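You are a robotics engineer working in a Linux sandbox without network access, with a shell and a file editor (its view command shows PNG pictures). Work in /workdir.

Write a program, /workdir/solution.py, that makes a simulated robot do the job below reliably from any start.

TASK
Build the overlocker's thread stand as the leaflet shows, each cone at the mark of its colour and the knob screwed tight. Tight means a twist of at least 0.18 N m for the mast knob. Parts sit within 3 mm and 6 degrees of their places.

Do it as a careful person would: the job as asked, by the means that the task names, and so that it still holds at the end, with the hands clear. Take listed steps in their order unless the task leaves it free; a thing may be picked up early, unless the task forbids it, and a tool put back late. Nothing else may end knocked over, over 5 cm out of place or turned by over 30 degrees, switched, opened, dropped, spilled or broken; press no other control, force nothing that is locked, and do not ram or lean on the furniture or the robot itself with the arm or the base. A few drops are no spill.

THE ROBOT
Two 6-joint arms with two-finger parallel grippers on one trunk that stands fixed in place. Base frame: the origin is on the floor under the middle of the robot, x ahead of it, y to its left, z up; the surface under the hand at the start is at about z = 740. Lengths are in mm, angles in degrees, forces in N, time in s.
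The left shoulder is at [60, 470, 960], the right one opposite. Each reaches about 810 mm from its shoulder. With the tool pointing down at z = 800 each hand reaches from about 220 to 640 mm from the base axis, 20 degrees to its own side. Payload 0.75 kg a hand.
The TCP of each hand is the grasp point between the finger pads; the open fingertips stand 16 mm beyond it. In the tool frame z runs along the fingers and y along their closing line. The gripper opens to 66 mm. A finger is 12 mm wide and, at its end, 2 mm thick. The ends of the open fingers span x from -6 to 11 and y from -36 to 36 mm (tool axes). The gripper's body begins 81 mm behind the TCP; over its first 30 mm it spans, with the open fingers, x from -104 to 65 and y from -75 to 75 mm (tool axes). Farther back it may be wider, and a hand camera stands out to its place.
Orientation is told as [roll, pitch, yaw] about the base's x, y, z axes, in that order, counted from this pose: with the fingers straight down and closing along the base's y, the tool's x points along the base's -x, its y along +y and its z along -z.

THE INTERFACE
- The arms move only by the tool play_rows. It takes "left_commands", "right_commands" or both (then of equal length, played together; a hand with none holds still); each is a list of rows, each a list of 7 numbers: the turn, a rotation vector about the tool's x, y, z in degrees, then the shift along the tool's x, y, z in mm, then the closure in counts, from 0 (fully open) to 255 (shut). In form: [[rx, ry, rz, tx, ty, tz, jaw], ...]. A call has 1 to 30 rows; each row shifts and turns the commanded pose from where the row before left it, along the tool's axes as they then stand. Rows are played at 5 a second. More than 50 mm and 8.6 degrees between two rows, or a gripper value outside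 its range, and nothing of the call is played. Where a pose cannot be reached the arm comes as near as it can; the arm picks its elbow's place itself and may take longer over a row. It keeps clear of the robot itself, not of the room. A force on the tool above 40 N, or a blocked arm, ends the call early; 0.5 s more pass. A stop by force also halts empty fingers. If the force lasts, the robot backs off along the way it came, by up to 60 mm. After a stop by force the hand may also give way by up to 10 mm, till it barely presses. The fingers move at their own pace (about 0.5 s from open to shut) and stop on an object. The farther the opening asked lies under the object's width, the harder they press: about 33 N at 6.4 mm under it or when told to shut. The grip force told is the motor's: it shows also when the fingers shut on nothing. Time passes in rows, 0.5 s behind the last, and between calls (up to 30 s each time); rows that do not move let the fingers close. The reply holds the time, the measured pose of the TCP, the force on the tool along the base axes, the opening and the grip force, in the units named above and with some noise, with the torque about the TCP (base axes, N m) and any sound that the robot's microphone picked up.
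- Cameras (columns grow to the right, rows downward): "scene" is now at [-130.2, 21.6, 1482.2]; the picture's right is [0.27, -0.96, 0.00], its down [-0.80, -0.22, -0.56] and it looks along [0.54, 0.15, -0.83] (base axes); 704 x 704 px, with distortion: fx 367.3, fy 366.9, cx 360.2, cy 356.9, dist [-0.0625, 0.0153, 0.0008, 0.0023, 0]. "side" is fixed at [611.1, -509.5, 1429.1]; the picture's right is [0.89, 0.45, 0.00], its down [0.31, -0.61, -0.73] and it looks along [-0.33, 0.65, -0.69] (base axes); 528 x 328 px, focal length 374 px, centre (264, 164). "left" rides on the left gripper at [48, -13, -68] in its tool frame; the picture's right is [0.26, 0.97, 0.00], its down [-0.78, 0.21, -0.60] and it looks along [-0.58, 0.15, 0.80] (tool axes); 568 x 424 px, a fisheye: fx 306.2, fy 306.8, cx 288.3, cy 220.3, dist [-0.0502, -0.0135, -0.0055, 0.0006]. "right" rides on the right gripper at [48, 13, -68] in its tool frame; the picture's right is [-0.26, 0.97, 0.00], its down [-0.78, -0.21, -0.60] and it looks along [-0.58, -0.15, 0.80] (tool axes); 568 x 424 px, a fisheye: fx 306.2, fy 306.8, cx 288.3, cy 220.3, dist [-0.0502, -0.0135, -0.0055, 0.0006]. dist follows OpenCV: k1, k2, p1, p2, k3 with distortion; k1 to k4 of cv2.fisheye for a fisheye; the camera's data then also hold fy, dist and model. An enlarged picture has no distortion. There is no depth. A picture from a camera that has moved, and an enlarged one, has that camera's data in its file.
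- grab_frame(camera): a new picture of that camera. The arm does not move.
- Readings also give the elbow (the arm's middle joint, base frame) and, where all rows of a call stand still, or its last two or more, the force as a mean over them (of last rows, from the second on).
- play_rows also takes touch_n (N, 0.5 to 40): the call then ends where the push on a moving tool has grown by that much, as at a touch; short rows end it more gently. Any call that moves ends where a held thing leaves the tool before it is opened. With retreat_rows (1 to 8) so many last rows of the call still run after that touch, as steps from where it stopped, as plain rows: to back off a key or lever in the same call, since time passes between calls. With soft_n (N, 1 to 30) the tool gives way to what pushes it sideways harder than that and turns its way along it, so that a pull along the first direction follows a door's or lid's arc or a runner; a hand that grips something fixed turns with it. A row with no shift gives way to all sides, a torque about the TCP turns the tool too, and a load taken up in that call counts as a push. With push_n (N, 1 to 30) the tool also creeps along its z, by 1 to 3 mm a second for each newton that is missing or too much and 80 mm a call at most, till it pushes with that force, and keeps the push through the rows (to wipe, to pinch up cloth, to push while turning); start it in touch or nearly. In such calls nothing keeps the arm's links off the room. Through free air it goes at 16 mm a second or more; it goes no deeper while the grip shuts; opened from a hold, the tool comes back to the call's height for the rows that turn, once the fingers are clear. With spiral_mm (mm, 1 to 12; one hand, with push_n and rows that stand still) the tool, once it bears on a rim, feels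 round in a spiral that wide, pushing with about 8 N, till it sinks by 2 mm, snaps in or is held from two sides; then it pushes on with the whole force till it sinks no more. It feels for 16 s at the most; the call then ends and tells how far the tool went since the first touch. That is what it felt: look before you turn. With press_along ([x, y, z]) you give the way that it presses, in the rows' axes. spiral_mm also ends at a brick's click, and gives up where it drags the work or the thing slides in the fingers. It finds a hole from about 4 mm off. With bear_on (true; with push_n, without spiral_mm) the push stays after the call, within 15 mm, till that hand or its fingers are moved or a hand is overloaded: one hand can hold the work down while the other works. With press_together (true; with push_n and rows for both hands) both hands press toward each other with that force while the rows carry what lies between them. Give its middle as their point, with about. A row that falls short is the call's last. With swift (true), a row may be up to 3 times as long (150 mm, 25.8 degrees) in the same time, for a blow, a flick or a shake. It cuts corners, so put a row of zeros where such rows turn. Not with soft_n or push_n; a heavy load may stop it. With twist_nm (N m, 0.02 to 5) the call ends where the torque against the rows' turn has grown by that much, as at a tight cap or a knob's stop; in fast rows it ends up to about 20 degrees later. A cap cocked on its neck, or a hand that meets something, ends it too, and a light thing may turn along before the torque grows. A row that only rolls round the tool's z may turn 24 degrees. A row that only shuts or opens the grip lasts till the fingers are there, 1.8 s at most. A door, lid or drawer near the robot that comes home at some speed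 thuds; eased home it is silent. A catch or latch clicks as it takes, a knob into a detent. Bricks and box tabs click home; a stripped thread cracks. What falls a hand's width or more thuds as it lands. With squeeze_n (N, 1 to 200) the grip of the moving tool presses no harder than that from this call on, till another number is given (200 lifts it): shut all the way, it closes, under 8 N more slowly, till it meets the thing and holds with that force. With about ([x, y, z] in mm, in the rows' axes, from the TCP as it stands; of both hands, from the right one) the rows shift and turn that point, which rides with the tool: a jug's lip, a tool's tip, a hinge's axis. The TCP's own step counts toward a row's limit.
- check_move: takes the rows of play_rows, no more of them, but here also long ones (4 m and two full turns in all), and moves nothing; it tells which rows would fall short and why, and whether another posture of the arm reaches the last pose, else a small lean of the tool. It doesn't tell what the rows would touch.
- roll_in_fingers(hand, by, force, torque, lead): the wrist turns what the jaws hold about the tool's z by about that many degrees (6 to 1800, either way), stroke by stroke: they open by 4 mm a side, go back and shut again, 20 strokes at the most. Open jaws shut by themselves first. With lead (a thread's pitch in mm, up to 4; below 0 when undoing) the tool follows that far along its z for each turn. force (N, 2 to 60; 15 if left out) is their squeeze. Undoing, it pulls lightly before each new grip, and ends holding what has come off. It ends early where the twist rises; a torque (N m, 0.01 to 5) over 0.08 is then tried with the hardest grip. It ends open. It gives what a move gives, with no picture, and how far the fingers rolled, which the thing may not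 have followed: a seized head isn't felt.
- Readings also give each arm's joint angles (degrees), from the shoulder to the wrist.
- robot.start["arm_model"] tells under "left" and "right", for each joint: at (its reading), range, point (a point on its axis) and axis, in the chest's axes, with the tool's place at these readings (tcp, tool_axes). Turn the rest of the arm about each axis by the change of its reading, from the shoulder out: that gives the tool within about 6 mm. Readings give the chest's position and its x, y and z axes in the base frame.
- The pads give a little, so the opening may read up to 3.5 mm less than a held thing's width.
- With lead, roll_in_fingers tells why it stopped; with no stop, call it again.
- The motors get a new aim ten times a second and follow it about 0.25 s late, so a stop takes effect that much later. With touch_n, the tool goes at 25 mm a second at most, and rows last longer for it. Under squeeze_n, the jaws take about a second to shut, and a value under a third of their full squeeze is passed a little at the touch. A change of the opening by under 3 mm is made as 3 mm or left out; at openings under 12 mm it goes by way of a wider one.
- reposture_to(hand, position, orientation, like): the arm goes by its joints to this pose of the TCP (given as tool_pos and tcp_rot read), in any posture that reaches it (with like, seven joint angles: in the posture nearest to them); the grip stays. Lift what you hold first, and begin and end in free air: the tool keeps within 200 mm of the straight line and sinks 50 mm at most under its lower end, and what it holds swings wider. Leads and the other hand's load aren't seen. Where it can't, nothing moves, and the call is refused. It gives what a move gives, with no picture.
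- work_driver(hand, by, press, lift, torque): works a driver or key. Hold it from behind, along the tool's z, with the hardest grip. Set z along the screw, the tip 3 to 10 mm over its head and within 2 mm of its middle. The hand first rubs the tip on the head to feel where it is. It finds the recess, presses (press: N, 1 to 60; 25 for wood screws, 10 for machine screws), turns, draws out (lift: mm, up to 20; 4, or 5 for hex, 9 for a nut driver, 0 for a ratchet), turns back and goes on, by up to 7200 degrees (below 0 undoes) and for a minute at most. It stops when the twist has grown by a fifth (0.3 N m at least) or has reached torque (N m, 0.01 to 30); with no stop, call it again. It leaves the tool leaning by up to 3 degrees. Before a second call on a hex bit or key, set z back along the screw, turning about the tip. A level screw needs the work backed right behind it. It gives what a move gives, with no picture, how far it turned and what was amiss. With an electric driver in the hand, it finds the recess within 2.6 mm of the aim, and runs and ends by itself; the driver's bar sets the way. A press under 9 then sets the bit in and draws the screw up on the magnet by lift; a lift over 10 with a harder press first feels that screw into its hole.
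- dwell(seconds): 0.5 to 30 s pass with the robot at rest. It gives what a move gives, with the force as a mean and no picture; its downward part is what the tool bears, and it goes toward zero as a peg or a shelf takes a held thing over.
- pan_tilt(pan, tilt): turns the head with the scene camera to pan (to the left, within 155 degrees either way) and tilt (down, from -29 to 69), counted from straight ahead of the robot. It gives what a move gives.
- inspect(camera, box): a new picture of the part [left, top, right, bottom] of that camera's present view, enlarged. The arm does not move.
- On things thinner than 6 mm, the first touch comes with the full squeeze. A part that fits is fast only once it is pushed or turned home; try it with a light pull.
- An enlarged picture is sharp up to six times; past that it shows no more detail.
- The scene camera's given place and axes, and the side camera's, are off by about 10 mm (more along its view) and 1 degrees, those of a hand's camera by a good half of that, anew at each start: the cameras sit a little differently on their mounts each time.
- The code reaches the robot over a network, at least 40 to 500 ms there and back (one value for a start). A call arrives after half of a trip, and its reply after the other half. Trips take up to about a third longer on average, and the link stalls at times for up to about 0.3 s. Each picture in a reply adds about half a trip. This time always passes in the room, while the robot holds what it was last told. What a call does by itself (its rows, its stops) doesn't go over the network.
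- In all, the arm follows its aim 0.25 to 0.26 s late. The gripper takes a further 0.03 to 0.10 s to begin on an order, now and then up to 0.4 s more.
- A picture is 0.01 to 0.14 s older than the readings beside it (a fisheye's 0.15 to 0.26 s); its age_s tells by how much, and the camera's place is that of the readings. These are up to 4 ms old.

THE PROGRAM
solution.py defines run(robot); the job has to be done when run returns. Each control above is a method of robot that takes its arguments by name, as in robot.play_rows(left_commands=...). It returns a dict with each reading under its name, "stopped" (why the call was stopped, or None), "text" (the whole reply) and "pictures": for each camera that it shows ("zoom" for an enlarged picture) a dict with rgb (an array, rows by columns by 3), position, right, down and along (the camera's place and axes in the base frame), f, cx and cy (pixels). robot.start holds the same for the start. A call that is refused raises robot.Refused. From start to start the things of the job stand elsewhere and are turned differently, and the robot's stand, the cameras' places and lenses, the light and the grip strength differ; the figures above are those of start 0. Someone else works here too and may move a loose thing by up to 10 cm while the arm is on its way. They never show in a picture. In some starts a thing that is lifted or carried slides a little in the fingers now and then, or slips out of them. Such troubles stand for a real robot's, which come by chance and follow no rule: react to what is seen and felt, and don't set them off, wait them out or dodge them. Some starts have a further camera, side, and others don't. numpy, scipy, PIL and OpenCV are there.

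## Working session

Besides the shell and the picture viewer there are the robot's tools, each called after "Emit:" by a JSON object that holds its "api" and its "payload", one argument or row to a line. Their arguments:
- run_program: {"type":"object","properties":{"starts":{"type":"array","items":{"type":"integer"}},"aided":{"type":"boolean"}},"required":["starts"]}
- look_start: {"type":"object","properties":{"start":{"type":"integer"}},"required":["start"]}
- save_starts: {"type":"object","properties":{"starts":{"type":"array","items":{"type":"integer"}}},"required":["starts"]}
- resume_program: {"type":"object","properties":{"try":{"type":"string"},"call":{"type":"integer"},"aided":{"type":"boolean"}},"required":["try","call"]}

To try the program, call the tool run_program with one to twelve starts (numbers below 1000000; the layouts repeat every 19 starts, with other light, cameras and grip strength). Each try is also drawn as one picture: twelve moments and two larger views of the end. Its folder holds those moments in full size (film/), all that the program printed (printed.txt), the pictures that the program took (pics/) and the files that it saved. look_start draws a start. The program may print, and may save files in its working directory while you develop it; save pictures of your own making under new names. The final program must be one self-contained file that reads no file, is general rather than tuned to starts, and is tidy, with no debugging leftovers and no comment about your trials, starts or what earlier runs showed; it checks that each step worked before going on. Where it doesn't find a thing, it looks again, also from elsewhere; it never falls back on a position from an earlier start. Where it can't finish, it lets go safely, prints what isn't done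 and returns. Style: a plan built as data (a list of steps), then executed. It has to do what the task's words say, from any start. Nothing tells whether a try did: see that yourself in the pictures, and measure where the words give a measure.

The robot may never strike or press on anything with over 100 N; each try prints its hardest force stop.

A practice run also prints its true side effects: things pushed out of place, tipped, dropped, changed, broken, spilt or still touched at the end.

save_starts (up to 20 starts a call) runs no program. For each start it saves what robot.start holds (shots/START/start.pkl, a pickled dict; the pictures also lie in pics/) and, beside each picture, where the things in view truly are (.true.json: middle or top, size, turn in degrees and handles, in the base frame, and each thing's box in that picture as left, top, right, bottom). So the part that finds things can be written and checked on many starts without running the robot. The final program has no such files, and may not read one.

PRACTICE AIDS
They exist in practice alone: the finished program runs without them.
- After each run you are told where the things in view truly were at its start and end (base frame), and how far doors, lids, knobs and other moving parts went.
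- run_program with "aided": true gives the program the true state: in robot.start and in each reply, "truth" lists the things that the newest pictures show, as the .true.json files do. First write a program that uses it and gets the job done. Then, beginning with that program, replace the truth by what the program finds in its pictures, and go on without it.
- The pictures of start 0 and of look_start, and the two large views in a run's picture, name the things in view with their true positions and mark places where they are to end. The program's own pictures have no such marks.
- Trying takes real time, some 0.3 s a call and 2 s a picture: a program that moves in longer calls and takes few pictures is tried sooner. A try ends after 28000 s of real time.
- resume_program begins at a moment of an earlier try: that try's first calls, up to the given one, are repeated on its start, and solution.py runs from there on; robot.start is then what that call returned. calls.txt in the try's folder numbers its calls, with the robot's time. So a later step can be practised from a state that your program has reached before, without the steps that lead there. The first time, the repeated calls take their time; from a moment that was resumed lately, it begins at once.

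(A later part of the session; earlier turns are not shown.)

```bash
cd /workdir; cat src/d_arm.py src/e_calib.py src/f_scene.py
```

```text
# ---------------------------------------------------------------- the arms

JOINTS = [0, 1, 3, 4, 5, 6]
FRICTION = np.array([0.07, 1.0, 0.4, 0.15, 0.15, 0.1])


class Setback(Exception):
    """Something went wrong that another attempt may put right."""


class Arm:
    """One arm: its kinematics, its calibration, and moves that allow for the joints' friction."""

    def __init__(self, robot, side):
        self.robot, self.side = robot, side
        start, model = robot.start, robot.start["arm_model"][side]
        points, axes = np.array(model["point"])[JOINTS], np.array(model["axis"])[JOINTS]
        self.limits = np.array(model["range"])[JOINTS]
        self.shoulder = points[1] + start["chest position"]
        self.sense = np.sign(axes[0, 2])
        self.upper, self.fore = size(points[2] - points[1]), size(points[4] - points[2])
        self.hand = size(model["tcp"] - points[4])
        self.crook = angle(points[2] - points[1], Z) - model["at"][1]
        self.offsets = np.zeros(6)
        self.read(start)
        self.told_mount = inv(self.fk(self.q)) @ View(start["pictures"][side]).told
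        self.mount = self.told_mount
        self.aim = self.q.copy()
        self.ahead, self.behind = FRICTION.copy(), -FRICTION
        self.opening = OPEN
        self.load = None
        self.lost = False

    def read(self, reply):
        turns = reply[self.side + "_tcp_rot"]
        R = rot(turns[2] * Z) @ rot(turns[1] * Y) @ rot(turns[0] * X) @ rot(180 * Y)
        self.q = self.ik(pose(R, reply[self.side + "_tool_pos"]), strict=False)
        self.width = reply[self.side + "_gripper_width"]
        self.grip = reply[self.side + "_finger_force"]
        self.force = np.array(reply[self.side + "_force"])
        self.reply = reply

    def skeleton(self, q):
        """The elbow, the wrist and the tool's pose at these joint angles."""
        waist = rot(self.sense * q[0] * Z)
        elbow = self.shoulder + self.upper * (waist @ rot((q[1] + self.crook) * Y))[:, 2]
        forearm = waist @ rot((q[1] + q[2]) * Y)
        wrist = elbow + self.fore * forearm[:, 2]
        R = forearm @ rot(self.sense * q[3] * Z) @ rot(q[4] * Y) @ rot(self.sense * q[5] * Z)
        return elbow, wrist, pose(R, wrist + self.hand * R[:, 2])

    def fk(self, q):
        return self.skeleton(q)[2]

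    def ik(self, T, strict=True):
        """The joint angles for a pose, or None where it is not well within reach."""
        wrist = T[:3, 3] - self.hand * T[:3, 2] - self.shoulder
        cosine = (wrist @ wrist - self.upper ** 2 - self.fore ** 2) / (2 * self.upper * self.fore)
        if strict and cosine > 0.975:
            return None
        bend = np.arccos(np.clip(cosine, -1, 1))
        rise = np.arctan2(self.fore * np.sin(bend), self.upper + self.fore * np.cos(bend))
        pitch = angle(wrist, Z) - np.degrees(rise)
        R = (rot(heading(wrist) * Z) @ rot((pitch + np.degrees(bend)) * Y)).T @ T[:3, :3]
        q = np.array([heading(wrist), pitch - self.crook, np.degrees(bend) + self.crook,
                      heading(R[:, 2]), angle(R[:, 2], Z), heading([-R[2, 0], R[2, 1]])])
        q[[0, 3, 5]] *= self.sense
        margin = np.array([5, 4, 4, 12, 6, 8])
        within = (q > self.limits[:, 0] + margin).all() and (q < self.limits[:, 1] - margin).all()
        return q if not strict or (within and q[4] > 18) else None

    @property
    def joints(self):
        """The true joint angles."""
        return self.q + self.offsets

    @property
    def T(self):
        """The tool's true pose."""
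        return self.fk(self.joints)

    @property
    def correction(self):
        """What takes the camera's told pose to its true one."""
        return self.T @ self.mount @ inv(self.fk(self.q) @ self.told_mount)

    def balls(self, q, gripper):
        """The forearm and the gripper, given as balls in the tool's frame, at these joint angles."""
        elbow, wrist, T = self.skeleton(q)
        return np.vstack([np.c_[np.linspace(wrist, elbow, 7), np.full(7, 42)],
                          np.c_[at(T, gripper[:, :3]), gripper[:, 3]]])

    def play(self, aims, opening=None, **options):
        """Plays one row towards each aim, given in joint angles as the motors read them."""
        self.opening = self.opening if opening is None else opening
        jaw = int(round(255 * (1 - np.clip(self.opening / OPEN, 0, 1))))
        last, rows = self.aim, []
        for aim in aims:
            step = gap(self.fk(last), self.fk(aim))
            pieces = int(max(size(step[:3]) / 8.2, size(step[3:]) / 48)) + 1
            poses = [self.fk(q) for q in np.linspace(last, aim, pieces + 1)]
            rows += [[*map(float, gap(a, b)), jaw] for a, b in zip(poses, poses[1:])]
            last = aim
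        self.aim = np.array(last)
        for first in range(0, len(rows), 30):
            self.read(self.robot.play_rows(**{self.side + "_commands": rows[first:first + 30]}, **options))
            if self.reply["stopped"]:
                self.forget_aim()
                return self.reply["stopped"]
        return None

    def find_aim(self):
        """In free air, gives the motors a known aim again."""
        position, turns = self.reply[self.side + "_tool_pos"], self.reply[self.side + "_tcp_rot"]
        self.read(self.reply)
        self.aim, self.lost = self.q.copy(), False
        self.read(self.robot.reposture_to(hand=self.side, position=position, orientation=turns,
                                          like=self.reply[self.side + "_joint angles"]))

    def forget_aim(self):
        self.aim, self.lost = self.q.copy(), True

    def lead(self, motion):
        """How far the aim has to run ahead of each joint for it to make this motion."""
        middle, half = (self.ahead + self.behind) / 2, (self.ahead - self.behind) / 2
        return middle + half * np.clip(motion / 0.08, -1, 1)

    def follow(self, path, opening=None, learn=True, **options):
        """Runs through true joint angles, a row for each."""
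        path = np.array(path) - self.offsets
        motions = np.diff(np.vstack([self.q, path]), axis=0)
        aims = [q + self.lead(motion) for q, motion in zip(path, motions)]
        stopped = self.play(aims + aims[-1:], opening, **options)
        if learn and not stopped:
            self.learn_friction(motions[-1], path[-1] - self.q)
        return stopped

    def learn_friction(self, motion, short):
        forward, backward = motion > 0.08, motion < -0.08
        self.ahead = self.ahead + 0.5 * short * forward
        self.behind = self.behind + 0.5 * short * backward
        band = np.clip(self.ahead - self.behind, 1.2 * FRICTION, 3 * FRICTION)
        self.behind = np.where(forward, self.ahead - band, self.behind)
        self.ahead = self.behind + band

    def rest(self, opening=None, rows=1, **options):
        """Takes the strain off the joints, so that they do not creep, and sets the fingers."""
        return self.play([self.q + self.lead(np.zeros(6))] * rows, opening, **options)

    def straight(self, goal, step=30.0, start=None):
        """Joint angles along the straight way to a pose, or None where it leaves the reach."""
        path = [self.joints if start is None else start]
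        T = self.fk(path[0])
        way = gap(T, goal)
        count = int(max(size(way[3:]) / step, size(way[:3]) / min(6.0, step / 2))) + 1
        for k in range(1, count + 1):
            q = self.ik(between(T, goal, k / count), strict=k == count)
            if q is None or np.abs(q - path[-1]).max() > 30:
                return None
            path.append(q)
        return path[1:]

    def sweep(self, start, end, step=42.0):
        """Joint angles along the straight way between two postures, eased at both ends."""
        poses = [self.fk(q) for q in np.linspace(start, end, 9)]
        ways = np.array([gap(a, b) for a, b in zip(poses, poses[1:])])
        rows = 8 * max(np.linalg.norm(ways[:, 3:], axis=1).max() / step,
                       np.linalg.norm(ways[:, :3], axis=1).max() / 7.2, np.abs(end - start).max() / 100)
        speeds = np.r_[0.5, np.ones(int(rows)), 0.5]
        return [start + (end - start) * share for share in np.cumsum(speeds) / speeds.sum()]

    def slide(self, goal, step=30.0, opening=None, **options):
        """Moves the tool straight to a pose."""
        path = self.straight(goal, step)
        if path is None:
            raise Setback(f"the {self.side} arm cannot reach its goal")
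        return self.follow(path, opening, **options)

    def settle(self, goal, tolerance, tries, point=(0, 0, 0), slack=1.0):
        """Corrects the pose until a point that rides with the tool is in place; its height may be slacker."""
        for attempt in range(tries + 1):
            miss = size((at(goal, point) - at(self.T, point)) / (1, 1, slack))
            if miss < tolerance or attempt == tries:
                return miss
            self.slide(goal)


# ---------------------------------------------------------------- calibration

def top_view(view, z, corner, shape, step, image=None):
    """The picture as it lies on the level z, and the places of its cells."""
    cells = np.moveaxis(np.mgrid[:shape[0], :shape[1]], 0, -1) * step + corner
    places = np.concatenate([cells, np.full(cells.shape[:2] + (1,), z)], -1)
    return view.sample(view.project(places), image), places


def hue_and_chroma(rgb):
    hsv = cv2.cvtColor(np.asarray(rgb, np.float32).reshape(1, -1, 3), cv2.COLOR_RGB2HSV)[0]
    return hsv[:, 0].reshape(rgb.shape[:-1]), hsv[:, 1].reshape(rgb.shape[:-1])


def white_of(view, stand):
    """The colour that the stand's white base has in this picture."""
    points = at(stand, grid((-20, 35), span(140, 10), (0,)))
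    points = points[view.shows(points)]
    return np.percentile(view.sample(view.project(points)), 65, axis=0) if len(points) > 8 else None


def find_stand(view):
    """The stand's pose and the colours of its marks, from its row of four marks; or None."""
    picture, places = top_view(view, STAND_HEIGHT, np.array([150, -500]), (300, 600), 2.0)
    chroma = hue_and_chroma(picture / np.median(picture, axis=(0, 1)))[1] * view.shows(places)
    marked = cv2.GaussianBlur(cv2.morphologyEx(chroma, cv2.MORPH_TOPHAT, np.ones((11, 11))), (0, 0), 2)
    marked *= cv2.GaussianBlur(picture.mean(2), (0, 0), 7)
    gaps = np.convolve(SPINDLES, [0.5, 0.5], "valid")
    options = []
    for yaw in range(-90, 90, 2):
        moved = [cv2.warpAffine(marked, np.c_[np.eye(2), -y / 2 * level(yaw + 90)[1::-1]], marked.shape[::-1])
                 for y in (*SPINDLES, *gaps)]
        merit = np.min(moved[:4], axis=0) - np.max(moved[4:], axis=0)
        options.append((merit.max(), yaw, places.reshape(-1, 3)[merit.argmax()]))
    _, yaw, middle = max(options, key=lambda option: option[0])
    found = []
    for turn in (yaw, yaw + 180):
        T = pose(rot(turn * Z), middle - MARKS[0, 0] * level(turn))
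        white = white_of(view, T)
        if white is None:
            continue
        hues = hue_and_chroma(view.sample(view.project(at(T, MARKS))) / white)[0]
        colours = [min(HUES, key=lambda name: abs(wrap(hue - HUES[name]))) for hue in hues]
        result = fit([view], lambda eye: stand_outline(eye, colours), T, (1.5, 1.5, 3, 8, 8, 15), 6)
        if result.good(0.45) and len(set(colours)) == 4:
            found.append((result.score, result.T, colours))
    return max(found, key=lambda option: option[0])[1:] if found else None


class Calibration:
    """Finds the stand's pose, the arms' joint offsets and the hand cameras' mounts together."""

    SPREAD = np.r_[2, 15, 15, 4, np.tile([0.7, 0.7, 1, 2, 2, 4, 0.6, 0.6, 0.6, 6, 6, 6], 2)]
    WOBBLE = np.diag(np.square([0.08, 0.08, 0.08, 0.25, 0.25, 0.25]))

    def __init__(self, arms, seen):
        self.arms = arms
        self.guess = pose(rot(heading(seen[:, 0]) * Z), [*seen[:2, 3], STAND_HEIGHT])
        self.stand = self.guess
        self.x = np.zeros(len(self.SPREAD))
        self.sightings = []

    def unpack(self, x):
        return self.guess @ nudge(np.r_[0, 0, x[:4]]), x[4:10], x[10:]

    def columns(self, arm):
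        first = 4 + 12 * self.arms.index(arm)
        return np.r_[:4, first:first + 12]

    def add(self, arm, q, camera, information):
        """Takes in a camera pose measured against the stand, or against the fingers if q is None."""
        weight = np.linalg.solve(np.eye(6) + information @ self.WOBBLE, information)
        self.sightings.append((arm, q, camera, weight))
        del self.sightings[24:-16]
        for _ in range(4):
            normal, slope = np.diag(1 / self.SPREAD ** 2), self.x / self.SPREAD ** 2
            for sighting in self.sightings:
                columns = self.columns(sighting[0])
                miss, J = jacobian(lambda x: self.miss(x, *sighting[:3]), self.x[columns])
                weight = sighting[3] / (1 + miss @ sighting[3] @ miss / 40)
                normal[np.ix_(columns, columns)] += J.T @ weight @ J
                slope[columns] += J.T @ weight @ miss
            step = np.linalg.solve(normal, slope)
            self.x = self.x - step
            if np.abs(step).max() < 0.1:
                break
        for each in self.arms:
            self.stand, each.offsets, mount = self.unpack(self.x[self.columns(each)])
            each.mount = each.told_mount @ nudge(mount)

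    def miss(self, x, arm, q, camera):
        stand, offsets, mount = self.unpack(x)
        mount = arm.told_mount @ nudge(mount)
        return gap(camera, mount if q is None else inv(stand) @ arm.fk(q + offsets) @ mount)


# ---------------------------------------------------------------- the scene

FAR = 40.0


class Scene:
    """Where the stand and the parts are, and how much room that leaves."""

    def __init__(self, stand, colours):
        self.stand, self.colours, self.parts = stand, colours, []

    def move_to(self, stand):
        """Takes a better estimate of the stand's pose; the parts go along."""
        for part in self.known():
            part.T = stand @ inv(self.stand) @ part.T
        self.stand = stand

    def fixtures(self):
        return [(POSTS, self.stand), (RESTS, self.stand), (WALL, self.stand),
                (LEAFLET, self.stand @ LEAFLET_POSE), (PLATFORM, np.eye(4))]

    def known(self, but=None):
        return [part for part in self.parts if part.T is not None and not part.holder and part is not but]

    def things(self, but=None):
        return self.fixtures() + [(part.shape, part.T) for part in self.known(but)]

    def ground(self):
        return [(GROUND, self.stand)]


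def room(balls, things):
    """How far each set of balls (x, y, z, radius) keeps off the things, up to FAR."""
    centres, radii = balls[..., :3], balls[..., 3]
    least = np.full(radii.shape, FAR)
    low, high = centres.reshape(-1, 3).min(0), centres.reshape(-1, 3).max(0)
    for shape, T in things:
        middle = at(T, shape.middle)
        if size(middle - np.clip(middle, low, high)) < size(shape.half) + radii.max() + FAR:
            local = at(inv(T), centres)
            near = (np.abs(local - shape.middle) - shape.half).max(-1) < radii + FAR
            least[near] = np.minimum(least[near], shape.distance(local[near]) - radii[near])
    return least.min(-1)


def tool_turn(yaw, tilt=0):
    """The tool pointing down, turned by yaw and leant about its closing line, away from its camera."""
    return rot(yaw * Z) @ rot((180 - tilt) * Y)


def strain(arm, q):
    """How awkward a posture is."""
    return (max(0, 55 - q[2]) / 12) ** 2 + (max(0, 40 - q[4]) / 12) ** 2 + (q[3] / 80) ** 2 + (q[5] / 150) ** 2


def raised(arm, q, lift):
    """The posture with the tool as it is but higher, and drawn in as far as the reach needs."""
    _, wrist, T = arm.skeleton(q)
    reach = wrist + lift * Z - arm.shoulder
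    reach[:2] *= min(1, np.sqrt(max(570 ** 2 - reach[2] ** 2, 1)) / size(reach[:2]))
    higher = arm.ik(shift(arm.shoulder + reach - wrist) @ T)
    return higher if higher is not None and np.abs(higher - q).max() < 90 else q - [0, lift / 8, 0, 0, 0, 0]


def route(scene, arm, goal, margin=20.0):
    """The lowest way to a posture, as a list of postures, that keeps clear of everything."""
    gripper, things = gripper_balls(max(arm.width, arm.opening)), scene.things() + scene.ground()
    if arm.load:
        skin = at(arm.load.held, arm.load.shape.skin)
        gripper = np.vstack([gripper, np.c_[skin, np.zeros(len(skin))]])

    def clear(postures):
        return room(np.array([arm.balls(q, gripper) for q in postures]), things).min()

    start = arm.joints
    need = min(margin, clear([start, goal]) - 2)
    ways = []
    for first, second in sorted(product((0, 35, 70, 120, 180, 250), repeat=2), key=sum):
        stops = [start] + [raised(arm, q, lift) for q, lift in ((start, first), (goal, second)) if lift] + [goal]
        ways.append((min(clear(arm.sweep(a, b, 14)) for a, b in zip(stops, stops[1:])), stops))
        if ways[-1][0] >= need:
            break
    free, stops = max(ways, key=lambda way: way[0])
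    if free < min(need, 5):
        raise Setback(f"the {arm.side} arm has no clear way")
    return stops[1:]


def vantage(scene, arm, target, distance, tried=(), floor=0):
    """A posture from which the hand's camera sees a point, turned unlike those tried; or None."""
    sight = arm.mount[:3, :3] @ unit([0, -0.27, 1])
    gripper, things = gripper_balls(OPEN), scene.things() + scene.ground()
    options = []
    for yaw, tilt in grid(range(0, 360, 20), (-25, -10, 5, 20, 35)):
        R = tool_turn(yaw, tilt)
        T = pose(R, target - R @ (distance * sight + arm.mount[:3, 3]))
        q = arm.ik(T)
        if q is not None and T[2, 3] > floor:
            alike = sum(6 * np.exp(-(size(gap(T, arm.fk(other))[:3]) / 55) ** 2) for other in tried)
            travel = np.abs(q - arm.joints).max() / 120
            options.append((strain(arm, q) + (angle(R @ sight, -Z) / 28) ** 2 + alike + travel, q))
    for _, q in sorted(options, key=lambda option: option[0]):
        if room(arm.balls(q, gripper), things) > 25:
            return q
    return None
```

```bash
cd /workdir; cat src/g_parts.py src/h_cell.py
```

```text
# ---------------------------------------------------------------- the parts

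def grip(height, depth, tilt, offset=3.5):
    """The tool's pose on a part: its fingertips depth beyond the point at this height on the axis."""
    R = tool_turn(0, tilt)
    return pose(R, height * Z - R @ [offset, 0, 16 - depth])


def grips(holds, tilts, offset=3.5):
    return [grip(height, depth, tilt, offset) for (height, depth), tilt in product(holds, tilts)]


def both(*tilts):
    return [0] + [sign * tilt for tilt in tilts for sign in (1, -1)]


@dataclass(eq=False)
class Kind:
    """What a part looks like and how it is handled."""

    name: str
    shape: object
    paint: np.ndarray
    leans: tuple
    grips: list
    turns: tuple
    squeeze: float
    colour: str = None

    def width(self, held):
        """How wide the part is between the fingertips."""
        if isinstance(self.shape, Prism):
            return 2 * self.shape.half[0]
        return 2 * self.shape.radius_at(np.clip(at(inv(held), 12 * Z)[2], 2, self.shape.height - 2))

    def outline_in_hand(self, held, opening):
        """The outline as the fingers leave it: foam is squashed to their opening."""
        give = max(0, 1 - opening / self.width(held)) if self.shape is PAD else 0
        squash = np.eye(9)
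        squash[:6, :6] -= give * np.kron(np.eye(2), np.outer(held[1, :3], held[1, :3]))
        return lambda eye: self.shape.outline(eye) @ squash


SIGHT = 450.0
ALL_ROUND = tuple(range(0, 360, 15))
PADS = Kind("foam pad", PAD, DARK, (0,), [grip(1.6 + 0.08 * abs(tilt), 0, tilt) for tilt in both(10, 20, 30, 40, 50)],
            ALL_ROUND, 4)
INSERTS = Kind("centring insert", INSERT, BRIGHT, (0, 96, 180),
               grips([(19, 7)], both(10, 20, 30, 45, 60)), ALL_ROUND, 20)
CONES = {colour: Kind(colour + " cone", cone_shape(tint), tint, (0, 96.5),
                      grips([(66, 7)], both(12, 25)) + grips([(54, 8)], both(40, 55, 70, 85)[1:]),
                      ALL_ROUND, 30, colour) for colour, tint in TINTS.items()}
MASTS = Kind("mast", MAST, ANY, (90,), grips([(148, 4), (128, 4)], (-60, -50, -70, -80, -90)), (0, 90, 180, 270), 200)
BARS = Kind("guide bar", BAR, DARK, (0,), [pose(rot(90 * Z)) @ each for each in grips([(6, 4)], both(12, 24, 36))],
            (0, 180), 200)
KNOBS = Kind("knob", KNOB, TINTS["red"], (0, 90, 180), grips([(12, 8)], (0,), 0), ALL_ROUND, 20, "red")


@dataclass(eq=False)
class Part:
    """A part at the pose T, which sure pictures in a row have borne out, or held by an arm."""

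    kind: Kind
    T: np.ndarray = None
    sure: int = 0
    placed: bool = False
    holder: Arm = None
    held: np.ndarray = None

    @property
    def shape(self):
        return self.kind.shape

    @property
    def middle(self):
        return at(self.T, self.shape.middle)


def ground_level(scene, points, supports=GROUND):
    """The height of the table, the board, the base or a rest under each point."""
    local = at(inv(scene.stand), points)[..., None, :2]
    centres, halves = supports.boxes[:, 0], supports.boxes[:, 1]
    over = (np.abs(local - centres[:, :2]) < halves[:, :2]).all(-1)
    return scene.stand[2, 3] + np.where(over, (centres + halves)[:, 2], TABLE_TOP).max(-1)


def laid(scene, shape, R, middle):
    """The pose of a part, turned by R, that rests on the ground under this middle."""
    T = pose(R, middle - R @ shape.middle)
    points = at(T, shape.hull)
    return shift((ground_level(scene, points) - points[:, 2]).max() * Z) @ T


def straddles(scene, shape, T):
    """Whether a part lies over an edge of the ground."""
    return np.ptp(ground_level(scene, at(T, shape.hull))) > 0


def on_table(scene, points):
    x, y, _ = np.moveaxis(at(inv(scene.stand), points), -1, 0)
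    return (x > -280) & (x < np.where(np.abs(y) < 235, 135, 330)) & (np.abs(y) < 590)


def looks_like(view, white, kind, T):
    """Whether the picture has the part's colour where the part would be."""
    points = at(T, kind.shape.hull)
    points = points.mean(0) + 0.72 * (points - points.mean(0))
    inside = view.silhouette(points) & (view.depth > size(points.mean(0) - view.eye) - kind.shape.height / 2)
    around = view.silhouette(at(T, kind.shape.hull), 9) & ~view.silhouette(at(T, kind.shape.hull), 3)
    if inside.sum() < 30 or not around.any():
        return False
    hue, chroma = hue_and_chroma(view.rgb[inside] / white)
    if kind.colour:
        return np.mean((np.abs(wrap(hue - HUES[kind.colour])) < 24) & (chroma > 0.15)) > 0.4
    grey = np.median(view.rgb[inside].mean(1))
    if kind.paint is DARK:
        return np.median(chroma) < 0.3 and grey < 0.8 * np.percentile(view.rgb[around].mean(1), 70)
    return np.median(chroma) < 0.3 and grey > 0.35 * np.percentile(view.rgb[::4, ::4], 90)


def fit_resting(scene, view, kind, T, doubt, loose=False):
    """Fits a part that rests near the pose T, at most doubt off it."""
    middle = at(T, kind.shape.middle)
    lean, rise = (12, 4) if loose or straddles(scene, kind.shape, T) else (1.5, 1.5)
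    noise = max(0.8 if isinstance(kind.shape, Prism) else 0.5, 0.25 * view.scale(middle))
    return fit([view], kind.shape.outline, T, (lean, lean, 10, doubt, doubt, rise),
               max(3.5, doubt * view.scale(middle)), shift(middle), noise)


def overhead(scene, view, height, step):
    """The table from above at a height over the board, the places of its cells, and which of them count."""
    corner = scene.stand[:2, 3] - [290, 600]
    picture, places = top_view(view, scene.stand[2, 3] + BOARD_TOP + height, corner,
                               (int(630 / step), int(1200 / step)), step)
    near = np.linalg.norm(places - view.eye, axis=-1) < SIGHT
    return picture, places, view.shows(places) & on_table(scene, places) & near


def blob_guesses(scene, view, kind):
    """For each spot that stands out in a round part's colour, the ways in which the part may rest there."""
    shape = kind.shape
    picture, places, valid = overhead(scene, view, min(0.8 * shape.height, 35), 3.0)
    stain, weight = np.log(picture + 8) @ kind.paint.astype(np.float32), valid.astype(np.float32)
    narrow, wide = [cv2.GaussianBlur(stain * weight, (0, 0), blur) / (cv2.GaussianBlur(weight, (0, 0), blur) + 1e-3)
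                    for blur in (shape.radius / 7, shape.radius / 2)]
    response = (narrow - wide) * cv2.erode(weight, np.ones((5, 5)))
    peaks = (response > (0.07 if kind.colour else 0.04)) & (response == cv2.dilate(response, np.ones((11, 11))))
    for place in places[peaks][np.argsort(-response[peaks])][:4 if kind.colour else 14]:
        guesses = []
        for lean in kind.leans:
            height = shape.radius if lean % 180 else 0.75 * shape.height
            middle = view.on_level(view.project(place), ground_level(scene, place) + height)[0]
            turns = [rot(yaw * Z) @ rot(lean * Y) for yaw in (ALL_ROUND if lean % 180 else (0,))]
            if not lean and straddles(scene, shape, shift(middle)):
                turns += [rot(16 * scene.stand[:3, :3] @ level(yaw)) for yaw in (0, 90, 180, 270)]
            reach, step = (12 + shape.height / 3.5, 3) if not lean % 180 else (6 + shape.height / 8, 3)
            guesses += [(laid(scene, shape, R, middle), grid(*[span(reach, step)] * 2, (0,))) for R in turns]
        yield guesses


def line_guesses(scene, view, kind):
    """For each pair of rests and each long straight edge, the ways in which a long part may lie there."""
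    lying, flips = (rot(90 * Y), (0, 180)) if kind.leans[0] else (rot(90 * Z), (0,))
    for x in np.unique(RESTS.boxes[:, 0, 0]):
        turns = [rot((90 + flip) * Z) @ lying for flip in flips]
        yield [(scene.stand @ pose(R, (x, 0, RESTS.height + 6) - R @ kind.shape.middle),
                grid(span(10, 2), span(15, 3), (0,))) for R in turns]
    picture, places, valid = overhead(scene, view, 18, 1.0)
    grey = np.clip(picture.mean(2) * 150 / np.median(view.rgb), 0, 255).astype(np.uint8)
    found = cv2.createLineSegmentDetector(quant=1.0).detect(grey)[0]
    ends = [] if found is None else np.clip(found.reshape(-1, 2, 2), 0, np.subtract(grey.shape[::-1], 1))
    lines = [(b - a, (a + b).astype(int) // 2) for a, b in ends if 30 < size(b - a) < 290]
    lines = [(way, cell) for way, cell in lines if valid[cell[1], cell[0]]]
    for way, cell in sorted(lines, key=lambda found: -size(found[0]))[:24]:
        reach = kind.shape.half.max() - size(way) / 2 + 12
        turns = [rot((heading(way[::-1]) + flip) * Z) for flip in flips]
        yield [(shift(rise * Z) @ laid(scene, kind.shape, R @ lying, places[cell[1], cell[0]]),
                grid(span(max(reach, 12), 3), span(16, 2), (0,)) @ R.T) for R in turns for rise in (0, 10)]


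def supported(scene, shape, T):
    """Whether a part in this pose touches the ground or the rests, without sinking into them."""
    points = at(T, shape.hull)
    under = np.maximum(ground_level(scene, points), ground_level(scene, points, RESTS))
    return abs((points[:, 2] - under).min()) < 5


def merit(seen):
    """How far a sighting is to be believed; a part with a short outline or on its side less so."""
    return seen.score + 0.03 * seen.T[2, 2] - 2 / max(seen.count, 1)


def vacant(scene, shape, T):
    """Whether a part in this pose would keep out of the things that are known."""
    points = at(T, shape.middle + 0.9 * (shape.skin - shape.middle))
    things = scene.fixtures() + [(part.shape, part.T) for part in scene.known() if part.sure]
    return room(np.c_[points, np.zeros(len(points))], things) > -2.5


def search(scene, view, white, kind):
    """The parts of a kind that a view shows and that are not yet known, best first."""
    found = []
    for guesses in (blob_guesses if isinstance(kind.shape, Lathe) else line_guesses)(scene, view, kind):
        rough = sorted((best_shift(view, kind.shape.outline, T, shifts) for T, shifts in guesses), key=merit)
        rough = [guess for guess in rough if guess.score > 0.2 and supported(scene, kind.shape, guess.T)]
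        found += [fit_resting(scene, view, kind, guess.T, 4) for guess in rough[-3:]]
    for seen in sorted(found, key=merit, reverse=True):
        if (merit(seen) > 0.8 and whole(view, kind, seen) and vacant(scene, kind.shape, seen.T)
                and looks_like(view, white, kind, seen.T)):
            yield seen


def whole(view, kind, seen, share=0.7):
    """Whether most of the part's outline is in sight."""
    return seen.count >= share * len(kind.shape.outline(at(inv(seen.T), view.eye)))


# ---------------------------------------------------------------- looking and moving

OVERHEAD = 905.0
SAG = np.array([0.3, 0.3, 0.3, 1.2, 1.2, 1.2])
SIDES = {"left": 1, "right": -1}
SURVEY = ((-110, -290), (30, -330), (-140, 0), (-90, 260), (30, 300), (-70, 460), (150, 430),
          (-170, -180), (-60, -470), (40, 0), (150, -400), (-190, 380))


class Cell:
    """The robot at the table: it moves its arms clear of things and keeps the scene up to date."""

    def __init__(self, robot):
        self.robot = robot
        self.arms = [Arm(robot, side) for side in SIDES]
        self.whites = {}
        self.scene = self.calibration = None

    def park(self, arm):
        place = arm.shoulder + [270, -20 * SIDES[arm.side], 110]
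        goal = arm.ik(pose(tool_turn(0), place))
        if np.abs(goal - arm.joints).max() > 3:
            self.travel(arm, goal)

    def travel(self, arm, goal, opening=None):
        if arm.lost:
            arm.find_aim()
        stops = route(self.scene, arm, goal) if self.scene else [goal]
        path = [q for a, b in zip([arm.joints] + stops, stops) for q in arm.sweep(a, b)]
        if arm.follow(path, opening, learn=False):
            raise Setback(f"the {arm.side} arm was stopped on its way")

    def move(self, arm, goal, opening=None):
        """Takes an arm to a posture, with the other one out of its way."""
        self.park(self.arms[arm is self.arms[0]])
        self.travel(arm, goal, opening)

    def picture(self, arm, box=None):
        """A picture from a hand's camera, or an enlarged part of it, in its true place."""
        if box is None:
            picture = self.robot.grab_frame(camera=arm.side)["pictures"][arm.side]
        else:
            picture = self.robot.inspect(camera=arm.side, box=box)["pictures"]["zoom"]
        view = View(picture, arm.correction)
        if box is None:
            arm.q = arm.ik(view.told @ inv(arm.told_mount), strict=False)
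        return view

    def mask(self, arm, view, but=None):
        """Notes in a view what the fingers, the platform and the other parts hide."""
        view.uncover()
        for side in (1, -1):
            view.cover(at(arm.T, finger_points(arm.width, side)), 0, int(view.f[0] / 80))
        if but is not None and but.holder:
            return
        if arm.load:
            view.cover(at(arm.T @ arm.load.held, arm.load.shape.hull), 0, 8)
        edge = PLATFORM.middle + PLATFORM.half * [1, 0, 1]
        for y in span(560, 80):
            view.cover(edge + grid((-150, -50, 0), (y - 40, y, y + 40), (-30, 0)), size(edge + y * Y - view.eye) - 40)
        for part in self.scene.known(but):
            if part.sure:
                view.cover(at(part.T, part.shape.hull))

    def stand_shape(self, eye):
        return stand_outline(eye, self.scene.colours)

    def find_stand(self):
        """Looks for the stand with the head, turning it until the stand shows."""
        found = find_stand(View(self.robot.start["pictures"]["scene"]))
        for pan in (20, 0, 40, -20):
            if found:
                break
            for arm in self.arms:
                self.park(arm)
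            self.robot.pan_tilt(pan=pan, tilt=52)
            found = find_stand(View(self.robot.grab_frame(camera="scene")["pictures"]["scene"]))
        if not found:
            raise Setback("the stand is not in sight")
        self.calibration = Calibration(self.arms, found[0])
        self.scene = Scene(self.calibration.stand, found[1])

    def sight_fingers(self, arm):
        """Measures where a hand's camera sits, from the fingers in its picture."""
        view = self.picture(arm)
        view.T = arm.mount

        def shape(_):
            return finger_outline(arm.width)

        rough = best_shift(view, shape, np.eye(4), grid(span(13.5, 1.5), span(12, 1.5), span(18, 2)))
        seen = fit([view], shape, rough.T, (0.6, 0.6, 0.6, 4, 4, 4), 5, view.T)
        if seen.good(0.7, 30):
            self.calibration.add(arm, None, inv(seen.T) @ view.T, seen.information)
        return seen.good(0.7, 30)

    def sight_stand(self, arm, view, doubt=1.0):
        """Improves the calibration from the stand in a hand's picture, and sets the scene as it shows there."""
        self.scene.move_to(self.calibration.stand)
        self.mask(arm, view)
        T = self.scene.stand
        if doubt > 10:
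            found = find_stand(view)
            T = found[0] if found else best_shift(view, self.stand_shape, T, grid(*[span(40, 2)] * 2, (0,)), 3).T
        spread = min(doubt, 8) * np.array([0.25, 0.25, 0.35, 1, 1, 1])
        seen = fit([view], self.stand_shape, T, 3 * spread, 3 + 1.4 * min(doubt, 8), view.T)
        if not (seen.good(0.6, 70) or doubt <= 1 and seen.good(0.78)):
            return False
        camera = inv(seen.T) @ view.T
        self.calibration.add(arm, arm.q, camera, seen.information)
        view.T = arm.correction @ view.told
        rest = gap(inv(self.calibration.stand) @ view.T, camera)
        rest = np.linalg.solve(seen.information + np.diag(1 / SAG ** 2), seen.information @ rest)
        self.scene.move_to(view.T @ nudge(-rest) @ inv(view.T) @ self.calibration.stand)
        if self.whites.get(arm) is None:
            self.whites[arm] = white_of(view, self.scene.stand)
        return True

    def calibrate(self, arm, count):
        """Looks at the fingers and the stand from several postures, until the arm is calibrated."""
        tried, fingers, sightings = [], 0, 0
        while (sightings < count or fingers < 2) and len(tried) < count + 5:
            target = at(self.scene.stand, (-20, 0 if arm.side == "left" else -80, 0))
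            goal = vantage(self.scene, arm, target, 290 if arm.side == "left" else 380, tried, OVERHEAD)
            if goal is None:
                break
            tried.append(goal)
            self.move(arm, goal, (44, OPEN)[fingers > 0])
            arm.rest()
            if fingers < 2:
                fingers += self.sight_fingers(arm)
            sightings += self.sight_stand(arm, self.picture(arm), (40, 6, 3)[min(sightings, 2)])
        if sightings < 2 or not fingers:
            raise Setback(f"the {arm.side} hand's camera could not be calibrated")

    def prepare(self, kinds):
        """Finds the stand, calibrates both arms on it, and finds the parts."""
        self.find_stand()
        for arm, count in zip(self.arms, (6, 3)):
            self.calibrate(arm, count)
        self.scene.parts = [Part(kind) for kind in kinds]
        self.survey()

    def observe(self, arm, target=None):
        """Takes a picture and brings the places of the loose parts up to date with it."""
        scene, view = self.scene, self.picture(arm)
        self.sight_stand(arm, view)
        for part in scene.known():
            if not part.placed and size(part.middle - view.eye) < SIGHT:
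                self.follow_part(arm, view, part, part is target)
        for kind in dict.fromkeys(part.kind for part in scene.parts):
            missing = [part for part in scene.parts if part.kind is kind and not part.sure]
            if missing:
                self.mask(arm, view)
                for _, seen in zip(missing, search(scene, view, self.whites[arm], kind)):
                    middle = at(seen.T, kind.shape.middle)
                    part = min((part for part in missing if not part.sure),
                               key=lambda part: np.inf if part.T is None else size(middle - part.middle))
                    part.T, part.sure = seen.T, 1
        return view

    def follow_part(self, arm, view, part, aimed):
        """Fits a known part anew if enough of it is in sight, and notes if it has gone."""
        self.mask(arm, view, part)
        best = 0
        for loose in (False, True):
            seen = fit_resting(self.scene, view, part.kind, part.T, 5 + 3 * loose, loose)
            if not whole(view, part.kind, seen, 0.35 if aimed else 0.75):
                return
            if part.kind is MASTS:
                other = fit_resting(self.scene, view, MASTS, turned(seen.T, rot(180 * Z), part.middle), 5, loose)
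                seen = other if other.good(seen.score + 0.08, 0.8 * seen.count) else seen
            if seen.good(0.62 if aimed else 0.78) and looks_like(view, self.whites[arm], part.kind, seen.T):
                part.T, part.sure = seen.T, part.sure + 1
                return
            best = max(best, seen.score)
        if aimed or part.sure < 2 or best < 0.5:
            part.sure = 0

    def look_at(self, target, distance, tried):
        """Brings a hand's camera over a point, turned unlike the postures tried; None if none can."""
        for arm in sorted(self.arms, key=lambda arm: size(target - arm.shoulder) - 60 * SIDES[arm.side]):
            goal = vantage(self.scene, arm, target, distance, tried, OVERHEAD)
            if goal is not None:
                tried.append(goal)
                self.move(arm, goal, OPEN)
                arm.rest()
                return arm
        tried.append(self.arms[0].joints)
        return None

    def survey(self):
        """Looks at the parts that are in doubt, and all over the table, until each has been seen twice."""
        parts, visits = self.scene.parts, defaultdict(list)
        spots = [(spot, at(self.scene.stand, (*spot, BOARD_TOP)), 0.5) for spot in SURVEY]
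        for _ in range(45):
            if all(part.sure > 1 for part in parts):
                return
            wanted = [(part, part.middle, part.sure) for part in self.scene.known() if part.sure < 2]
            wanted += [] if all(part.sure for part in parts) else spots
            key, target, _ = min(wanted, key=lambda want: want[2] + 2 * len(visits[want[0]]))
            arm = self.look_at(target, max(210, 290 - 35 * len(visits[key])), visits[key])
            if arm:
                self.observe(arm)
            for part in parts:
                if part.sure == 1 and len(visits[part]) > 2:
                    part.T, part.sure, visits[part] = None, 0, []
        raise Setback("not found: " + ", ".join(part.kind.name for part in parts if part.sure < 2))
```

```bash
cd /workdir/dev; cat build.py harness.py devrun.py devlog.py dv.py; ls
```

```text
import sys,glob,os
src=''.join(open(f).read() for f in sorted(glob.glob('/workdir/src/*.py')))
open('/workdir/dev/lib.py','w').write(src)
extra=''.join('\n\n'+open('/workdir/dev/'+f).read() for f in sys.argv[1:])
open('/workdir/solution.py','w').write(src.rstrip()+'\n'+extra)
"""Development run: the job with logging and checkpoints. /workdir/dev/opts.py sets RESUME, STOP, HOOK."""
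import pickle, os, types, traceback, numpy as np, devlog
class Counter:
    def __init__(s,robot,n): s.robot,s.n,s.start,s.Refused=robot,n,robot.start,robot.Refused; s.truth=None; s.log=open('texts.txt','w')
    def __getattr__(s,name):
        f=getattr(s.robot,name)
        def g(**k):
            s.n+=1; r=f(**k)
            if 'truth' in r: s.truth=r['truth']
            if 'text' in r and name!='grab_frame': s.log.write(f"#{s.n} {name} {[(a,b) for a,b in k.items() if 'commands' not in a]} {r['text'][:0]}{[l for l in r['text'].split(chr(10)) if not l.startswith(('left_','right_','chest','head'))]}\n"); s.log.flush()
            return r
        return g
def dump(c,robot,k):
    arms=[{n:v for n,v in a.__dict__.items() if n not in ('robot','load','reply')}|{'reply':{n:v for n,v in a.reply.items() if n!='pictures'}} for a in c.arms]
    cal=c.calibration; i=c.arms.index
    S=dict(n=robot.n,k=k,arms=arms,start={n:v for n,v in robot.start.items() if n!='truth'},whites=[c.whites.get(a) for a in c.arms],stand=c.scene.stand,colours=c.scene.colours,
      cal=dict(guess=cal.guess,stand=cal.stand,x=cal.x,sightings=[(i(s[0]),*s[1:]) for s in cal.sightings]),
      parts=[{n:v for n,v in p.__dict__.items() if n not in('kind','holder')}|{'kind':p.kind.name} for p in c.scene.parts])
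    pickle.dump(S,open(f'ck{k:02d}.pkl','wb'))
def load(path,robot,G):
    S=pickle.load(open(path,'rb')); robot.start=S['start']; robot.n=S['n']; c=G['Cell'](robot)
    for a,d,w in zip(c.arms,S['arms'],S['whites']): a.__dict__.update(d); c.whites[a]=w
    c.scene=G['Scene'](S['stand'],S['colours']); cal=c.calibration=G['Calibration'](c.arms,S['stand'])
    cal.__dict__.update(S['cal']); cal.sightings=[(c.arms[s[0]],*s[1:]) for s in cal.sightings]
    K={k.name:k for k in [*G['CONES'].values(),*[G[n] for n in ('KNOBS','PADS','INSERTS','BARS','MASTS')]]}
    for d in S['parts']:
        p=G['Part'](K[d['kind']]); p.__dict__.update({n:v for n,v in d.items() if n!='kind'}); c.scene.parts.append(p)
    return c,S['k']
def run(robot,G):
    O=dict(RESUME=None,STOP=99,SKIP=(),HOOK=None); exec(open('/workdir/dev/opts.py').read(),O)
    robot=Counter(robot,0); k0=0
    if O['RESUME']: c,k0=load('/workdir/runs/'+O['RESUME'],robot,G)
    else: c=G['Cell'](robot)
    D=devlog.attach(c,G); G['print']=lambda *a:D.note('PRINT',*a)
    try:
        if not O['RESUME']:
            c.prepare([*G['CONES'].values(),G['KNOBS'],*[G['PADS']]*4,G['BARS'],*[G['INSERTS']]*4,G['MASTS']])
        h=G['Fitter'](c); plan=G['plan_for'](c.scene.colours)
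        for k,step in enumerate(plan):
            if k<k0 or k in O['SKIP']: continue
            dump(c,robot,k); D.note('STEP',k,'call',robot.n)
            if k>=O['STOP']: break
            h.perform(step)
        else: dump(c,robot,15); D.note('STEP',15,'call',robot.n)
        if O['HOOK']: O['HOOK'](c,h,D,G,robot,plan)
    except G['Setback'] as e: D.note('GAVE UP',e); print(e)
    except Exception: D.note(traceback.format_exc()); print(traceback.format_exc()[-600:])
    finally: D.close()
import sys; sys.path.insert(0,"/workdir/dev")
def run(robot):
    import harness
    harness.run(robot,globals())
"""Development logging: wraps the program's functions and writes notes and overlays."""
import numpy as np, pickle, time, cv2, os, functools
np.set_printoptions(linewidth=200,suppress=True,precision=1)
class Log:
    def __init__(s,c,G): s.c,s.G=c,G; s.f=open('notes.txt','w'); s.n=0; s.pics=[]; s.t=0; s.calls=0; os.makedirs('ov',exist_ok=True)
    def note(s,*a):
        s.t=max(a_.reply['time'] for a_ in s.c.arms)
        s.f.write(f'{s.t:.0f} '+' '.join(f'{x:.2f}' if isinstance(x,(float,np.floating)) else str(x) for x in a)+'\n'); s.f.flush()
    def close(s):
        s.note('cpu',time.process_time()); s.f.close()
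def attach(c,G):
    D=Log(c,G); at,inv,gap=G['at'],G['inv'],G['gap']
    def overlay(view,shape,T,name):
        im=np.clip(view.rgb*min(2,150/np.median(view.rgb)),0,255).astype(np.uint8).copy()
        P=at(T,shape(at(inv(T),view.eye))[:,:3])
        for u,o in zip(view.project(P),view.shows(P)):
            if np.abs(u).max()<3000: cv2.circle(im,tuple(map(int,u.round())),1,(255,0,255) if o else (0,255,255),-1)
        cv2.imwrite(f'ov/{D.n:03d}_{name}.jpg',im[:,:,::-1])
    D.overlay=overlay
    def wrap(cls,name,after=None,before=None):
        if not hasattr(cls,name): return
        f=getattr(cls,name)
        @functools.wraps(f)
        def g(*a,**k):
            b=before(*a,**k) if before else None
            try: r=f(*a,**k)
            except G['Setback'] as e:
                if not getattr(e,'told',0): D.note('!!',name,e); e.told=1
                raise
            if after: after(r,b,*a,**k)
            return r
        setattr(cls,name,g)
    D.wrap=wrap
    Cell,Arm,Handler=G['Cell'],G['Arm'],G['Handler']
    def pic(r,b,c,arm,*a,**k):
        D.n+=1; D.view=r; D.arm=arm
    wrap(Cell,'picture',pic)
    # keep the raw pictures and the state that goes with them
    V=G['View']; vi=V.__init__
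    def vinit(s,picture,*a,**k): vi(s,picture,*a,**k); s.raw=picture
    V.__init__=vinit
    def keep(tag,arm):
        sc=c.scene
        pickle.dump(dict(tag=tag,raw=D.view.raw,side=arm.side,q=arm.q,width=arm.width,offsets=arm.offsets,mount=arm.mount,white=c.whites.get(arm),stand=sc.stand,colours=sc.colours,
          parts=[(p.kind.name,p.T,p.sure,p.placed,p.holder is not None,p.held) for p in sc.parts]),open(f'ov/{D.n:03d}.pkl','wb'))
    pickle.dump({k:v for k,v in c.robot.start.items() if k!='truth'},open('ov/start.pkl','wb'))
    of=G['fit']
    def fit(views,shape,T,*a,**k):
        r=of(views,shape,T,*a,**k); D.fits.append((r,shape,T)); del D.fits[:-30]; return r
    D.fits=[]; G['fit']=fit
    def obs(r,b,c,arm,target=None):
        keep('observe',arm)
        ch=[f"{p.kind.name}:{'found' if p.sure else 'LOST'}{at(inv(c.scene.stand),p.middle).round()}/{G['angle'](p.T[:3,2],G['Z']):.0f}" for p,(s,T) in zip(c.scene.parts,b) if bool(p.sure)!=bool(s) or (T is not None and np.abs(T-p.T)[:3,3].max()>6)]
        D.note('observe',D.n,arm.side,*ch,*(['target',gap(b[c.scene.parts.index(target)][1],target.T)] if target else []))
        if target: c.mask(arm,r,target); overlay(r,target.shape.outline,target.T,'target')
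    wrap(Cell,'observe',obs,lambda c,*a,**k:[(p.sure,p.T) for p in c.scene.parts])
    def meas(r,b,h,arm,*a,**k):
        p=arm.load; keep('measure',arm); fs=D.fits[:-1]; st=D.fits[-1]
        D.note('measure',D.n,p.kind.name,'w',arm.width,'moved',np.r_[G['rotvec'](p.held[:3,:3]@b[:3,:3].T),p.held[:3,3]-b[:3,3]],'scores',[f'{f[0].score:.2f}/{f[0].count}' for f in fs],'stand',f'{st[0].score:.2f}/{st[0].count}',gap(st[2],st[0].T)[3:],'at',(inv(c.scene.stand)@arm.T@p.held)[:3,3])
        c.mask(arm,D.view,p); overlay(D.view,p.kind.outline_in_hand(p.held,arm.width),arm.T@p.held,'held')
    def bmeas(h,arm,*a,**k): D.fits.clear(); return arm.load.held
    wrap(Handler,'measure',meas,bmeas)
    def slide(r,b,arm,goal,step=30,*a,**k):
        if step!=25: D.note('    slide',step,'by',round(float(np.linalg.norm(goal[:3,3]-b[:3,3]))),'err',arm.T[:3,3]-goal[:3,3],'q',(10*(arm.joints-arm.ik(goal,False))).round().astype(int),'F',arm.force.round().astype(int))
    wrap(Arm,'slide',slide,lambda arm,*a,**k:arm.T)
    def conf(r,b,h,part,step,arm=None):
        f=D.fits[-1]; keep('confirm',D.arm); D.note('confirm',D.n,r,part.kind.name,f'{f[0].score:.2f}/{f[0].count}',gap(h.place(step),f[0].T)); overlay(D.view,part.shape.outline,f[0].T,'placed')
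    wrap(G['Fitter'],'confirm',conf)
    wrap(G['Fitter'],'choose',lambda r,b,h,step:D.note('PLAN',step.kind.name,step.y,r[1].side,'from',at(inv(c.scene.stand),r[0].middle).round(),'tilt',round(G['angle'](r[2][:3,2],-G['Z'])),None if r[3] is None else (inv(c.scene.stand)@r[3])[:3,2:].T.round(1).ravel()))
    wrap(Handler,'pick',lambda r,b,h,arm,part,*a:D.note('picked',r,part.kind.name,'w',arm.width,'grip',arm.grip))
    def play(r,b,arm,*a,**k):
        if r: D.note('STOP',arm.side,r)
        if 'short' in arm.reply['text'] or 'sound' in arm.reply['text'].lower() or 'heard' in arm.reply['text']: D.note('TEXT',[l for l in arm.reply['text'].split('\n') if 'short' in l or 'sound' in l.lower() or 'heard' in l])
    wrap(Arm,'play',play)
    for n in ('hover','mate','set_down','carry'): wrap(Handler,n)
    return D
from lib import *
import pickle,types,json,glob
from mont import mont
from PIL import Image
np.set_printoptions(linewidth=200,suppress=True,precision=2)
def loadpic(p):
    d=json.load(open(p+'.json')); d['rgb']=np.array(Image.open(p+'.png').convert('RGB')); return d
def draw(v,items,z=2,crop=None,gain=1.0):
    im=cv2.resize(np.clip(v.rgb*gain,0,255).astype(np.uint8),None,fx=z,fy=z,interpolation=cv2.INTER_CUBIC); U=[]
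    for shape,T in items:
        P=at(T,shape(at(inv(T),v.eye))[:,:3]); ok=v.shows(P)
        for u,o in zip(v.project(P),ok):
            u=((u+.5)*z-.5).round().astype(int)
            if np.abs(u).max()<3000: cv2.circle(im,tuple(map(int,u)),1,(255,0,255) if o else (0,255,255),-1); U.append(u)
    if crop and U:
        U=np.array(U); lo=np.clip(U.min(0)-crop,0,None); hi=U.max(0)+crop; im=im[lo[1]:hi[1],lo[0]:hi[0]]
    return im
def truth(st):
    T={}
    for f in glob.glob(f'/workdir/shots/{st%19}/pics/*.true.json'):
        for t in json.load(open(f))['things']: T[(t['name'],tuple(t['centre']))]=t
    return list(T.values())
def true_stand(st):
    b=[t for t in truth(st) if 'bar' in t['name']][0]['centre']; return np.array([b[0]+177,b[1],761.])

def kinds():
    return {k.name:k for k in [*CONES.values(),KNOBS,PADS,INSERTS,BARS,MASTS]}
def state(run,n):
    """cell, arm, view from a saved state"""
    d=f'/workdir/runs/{run}/ov/'; S=pickle.load(open(d+f'{n:03d}.pkl','rb'))
    c=Cell(types.SimpleNamespace(start=pickle.load(open(d+'start.pkl','rb'))))
    c.scene=Scene(S['stand'],S.get('colours',list(HUES))); a=c.arms[S['side']=='right']
    a.q,a.width,a.offsets,a.mount=S['q'],S['width'],S['offsets'],S['mount']; c.whites[a]=S['white']
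    for name,T,sure,placed,holder,held in S['parts']:
        p=Part(kinds()[name],T,sure,placed,a if holder else None,held); c.scene.parts.append(p)
        if holder: a.load=p
    v=View(S['raw'],a.correction); c.picture=lambda *x,**k:v
    return c,a,v
__pycache__
ba.py
bagn.py
build.py
det.py
devlog.py
devrun.py
dv.py
explore1.py
explore2.py
explore3.py
explore4.py
explore5.py
explore6.py
fake.py
fing.py
fr.py
geo.py
harness.py
kin0.py
lib.py
mont.py
opts.py
poses0.pkl
t1.py
t10.py
t11.py
t12.py
t13.py
t14.py
t2.py
t3.py
t4.py
t5.py
t6.py
t7.py
t8.py
t9.py
v0.py
```

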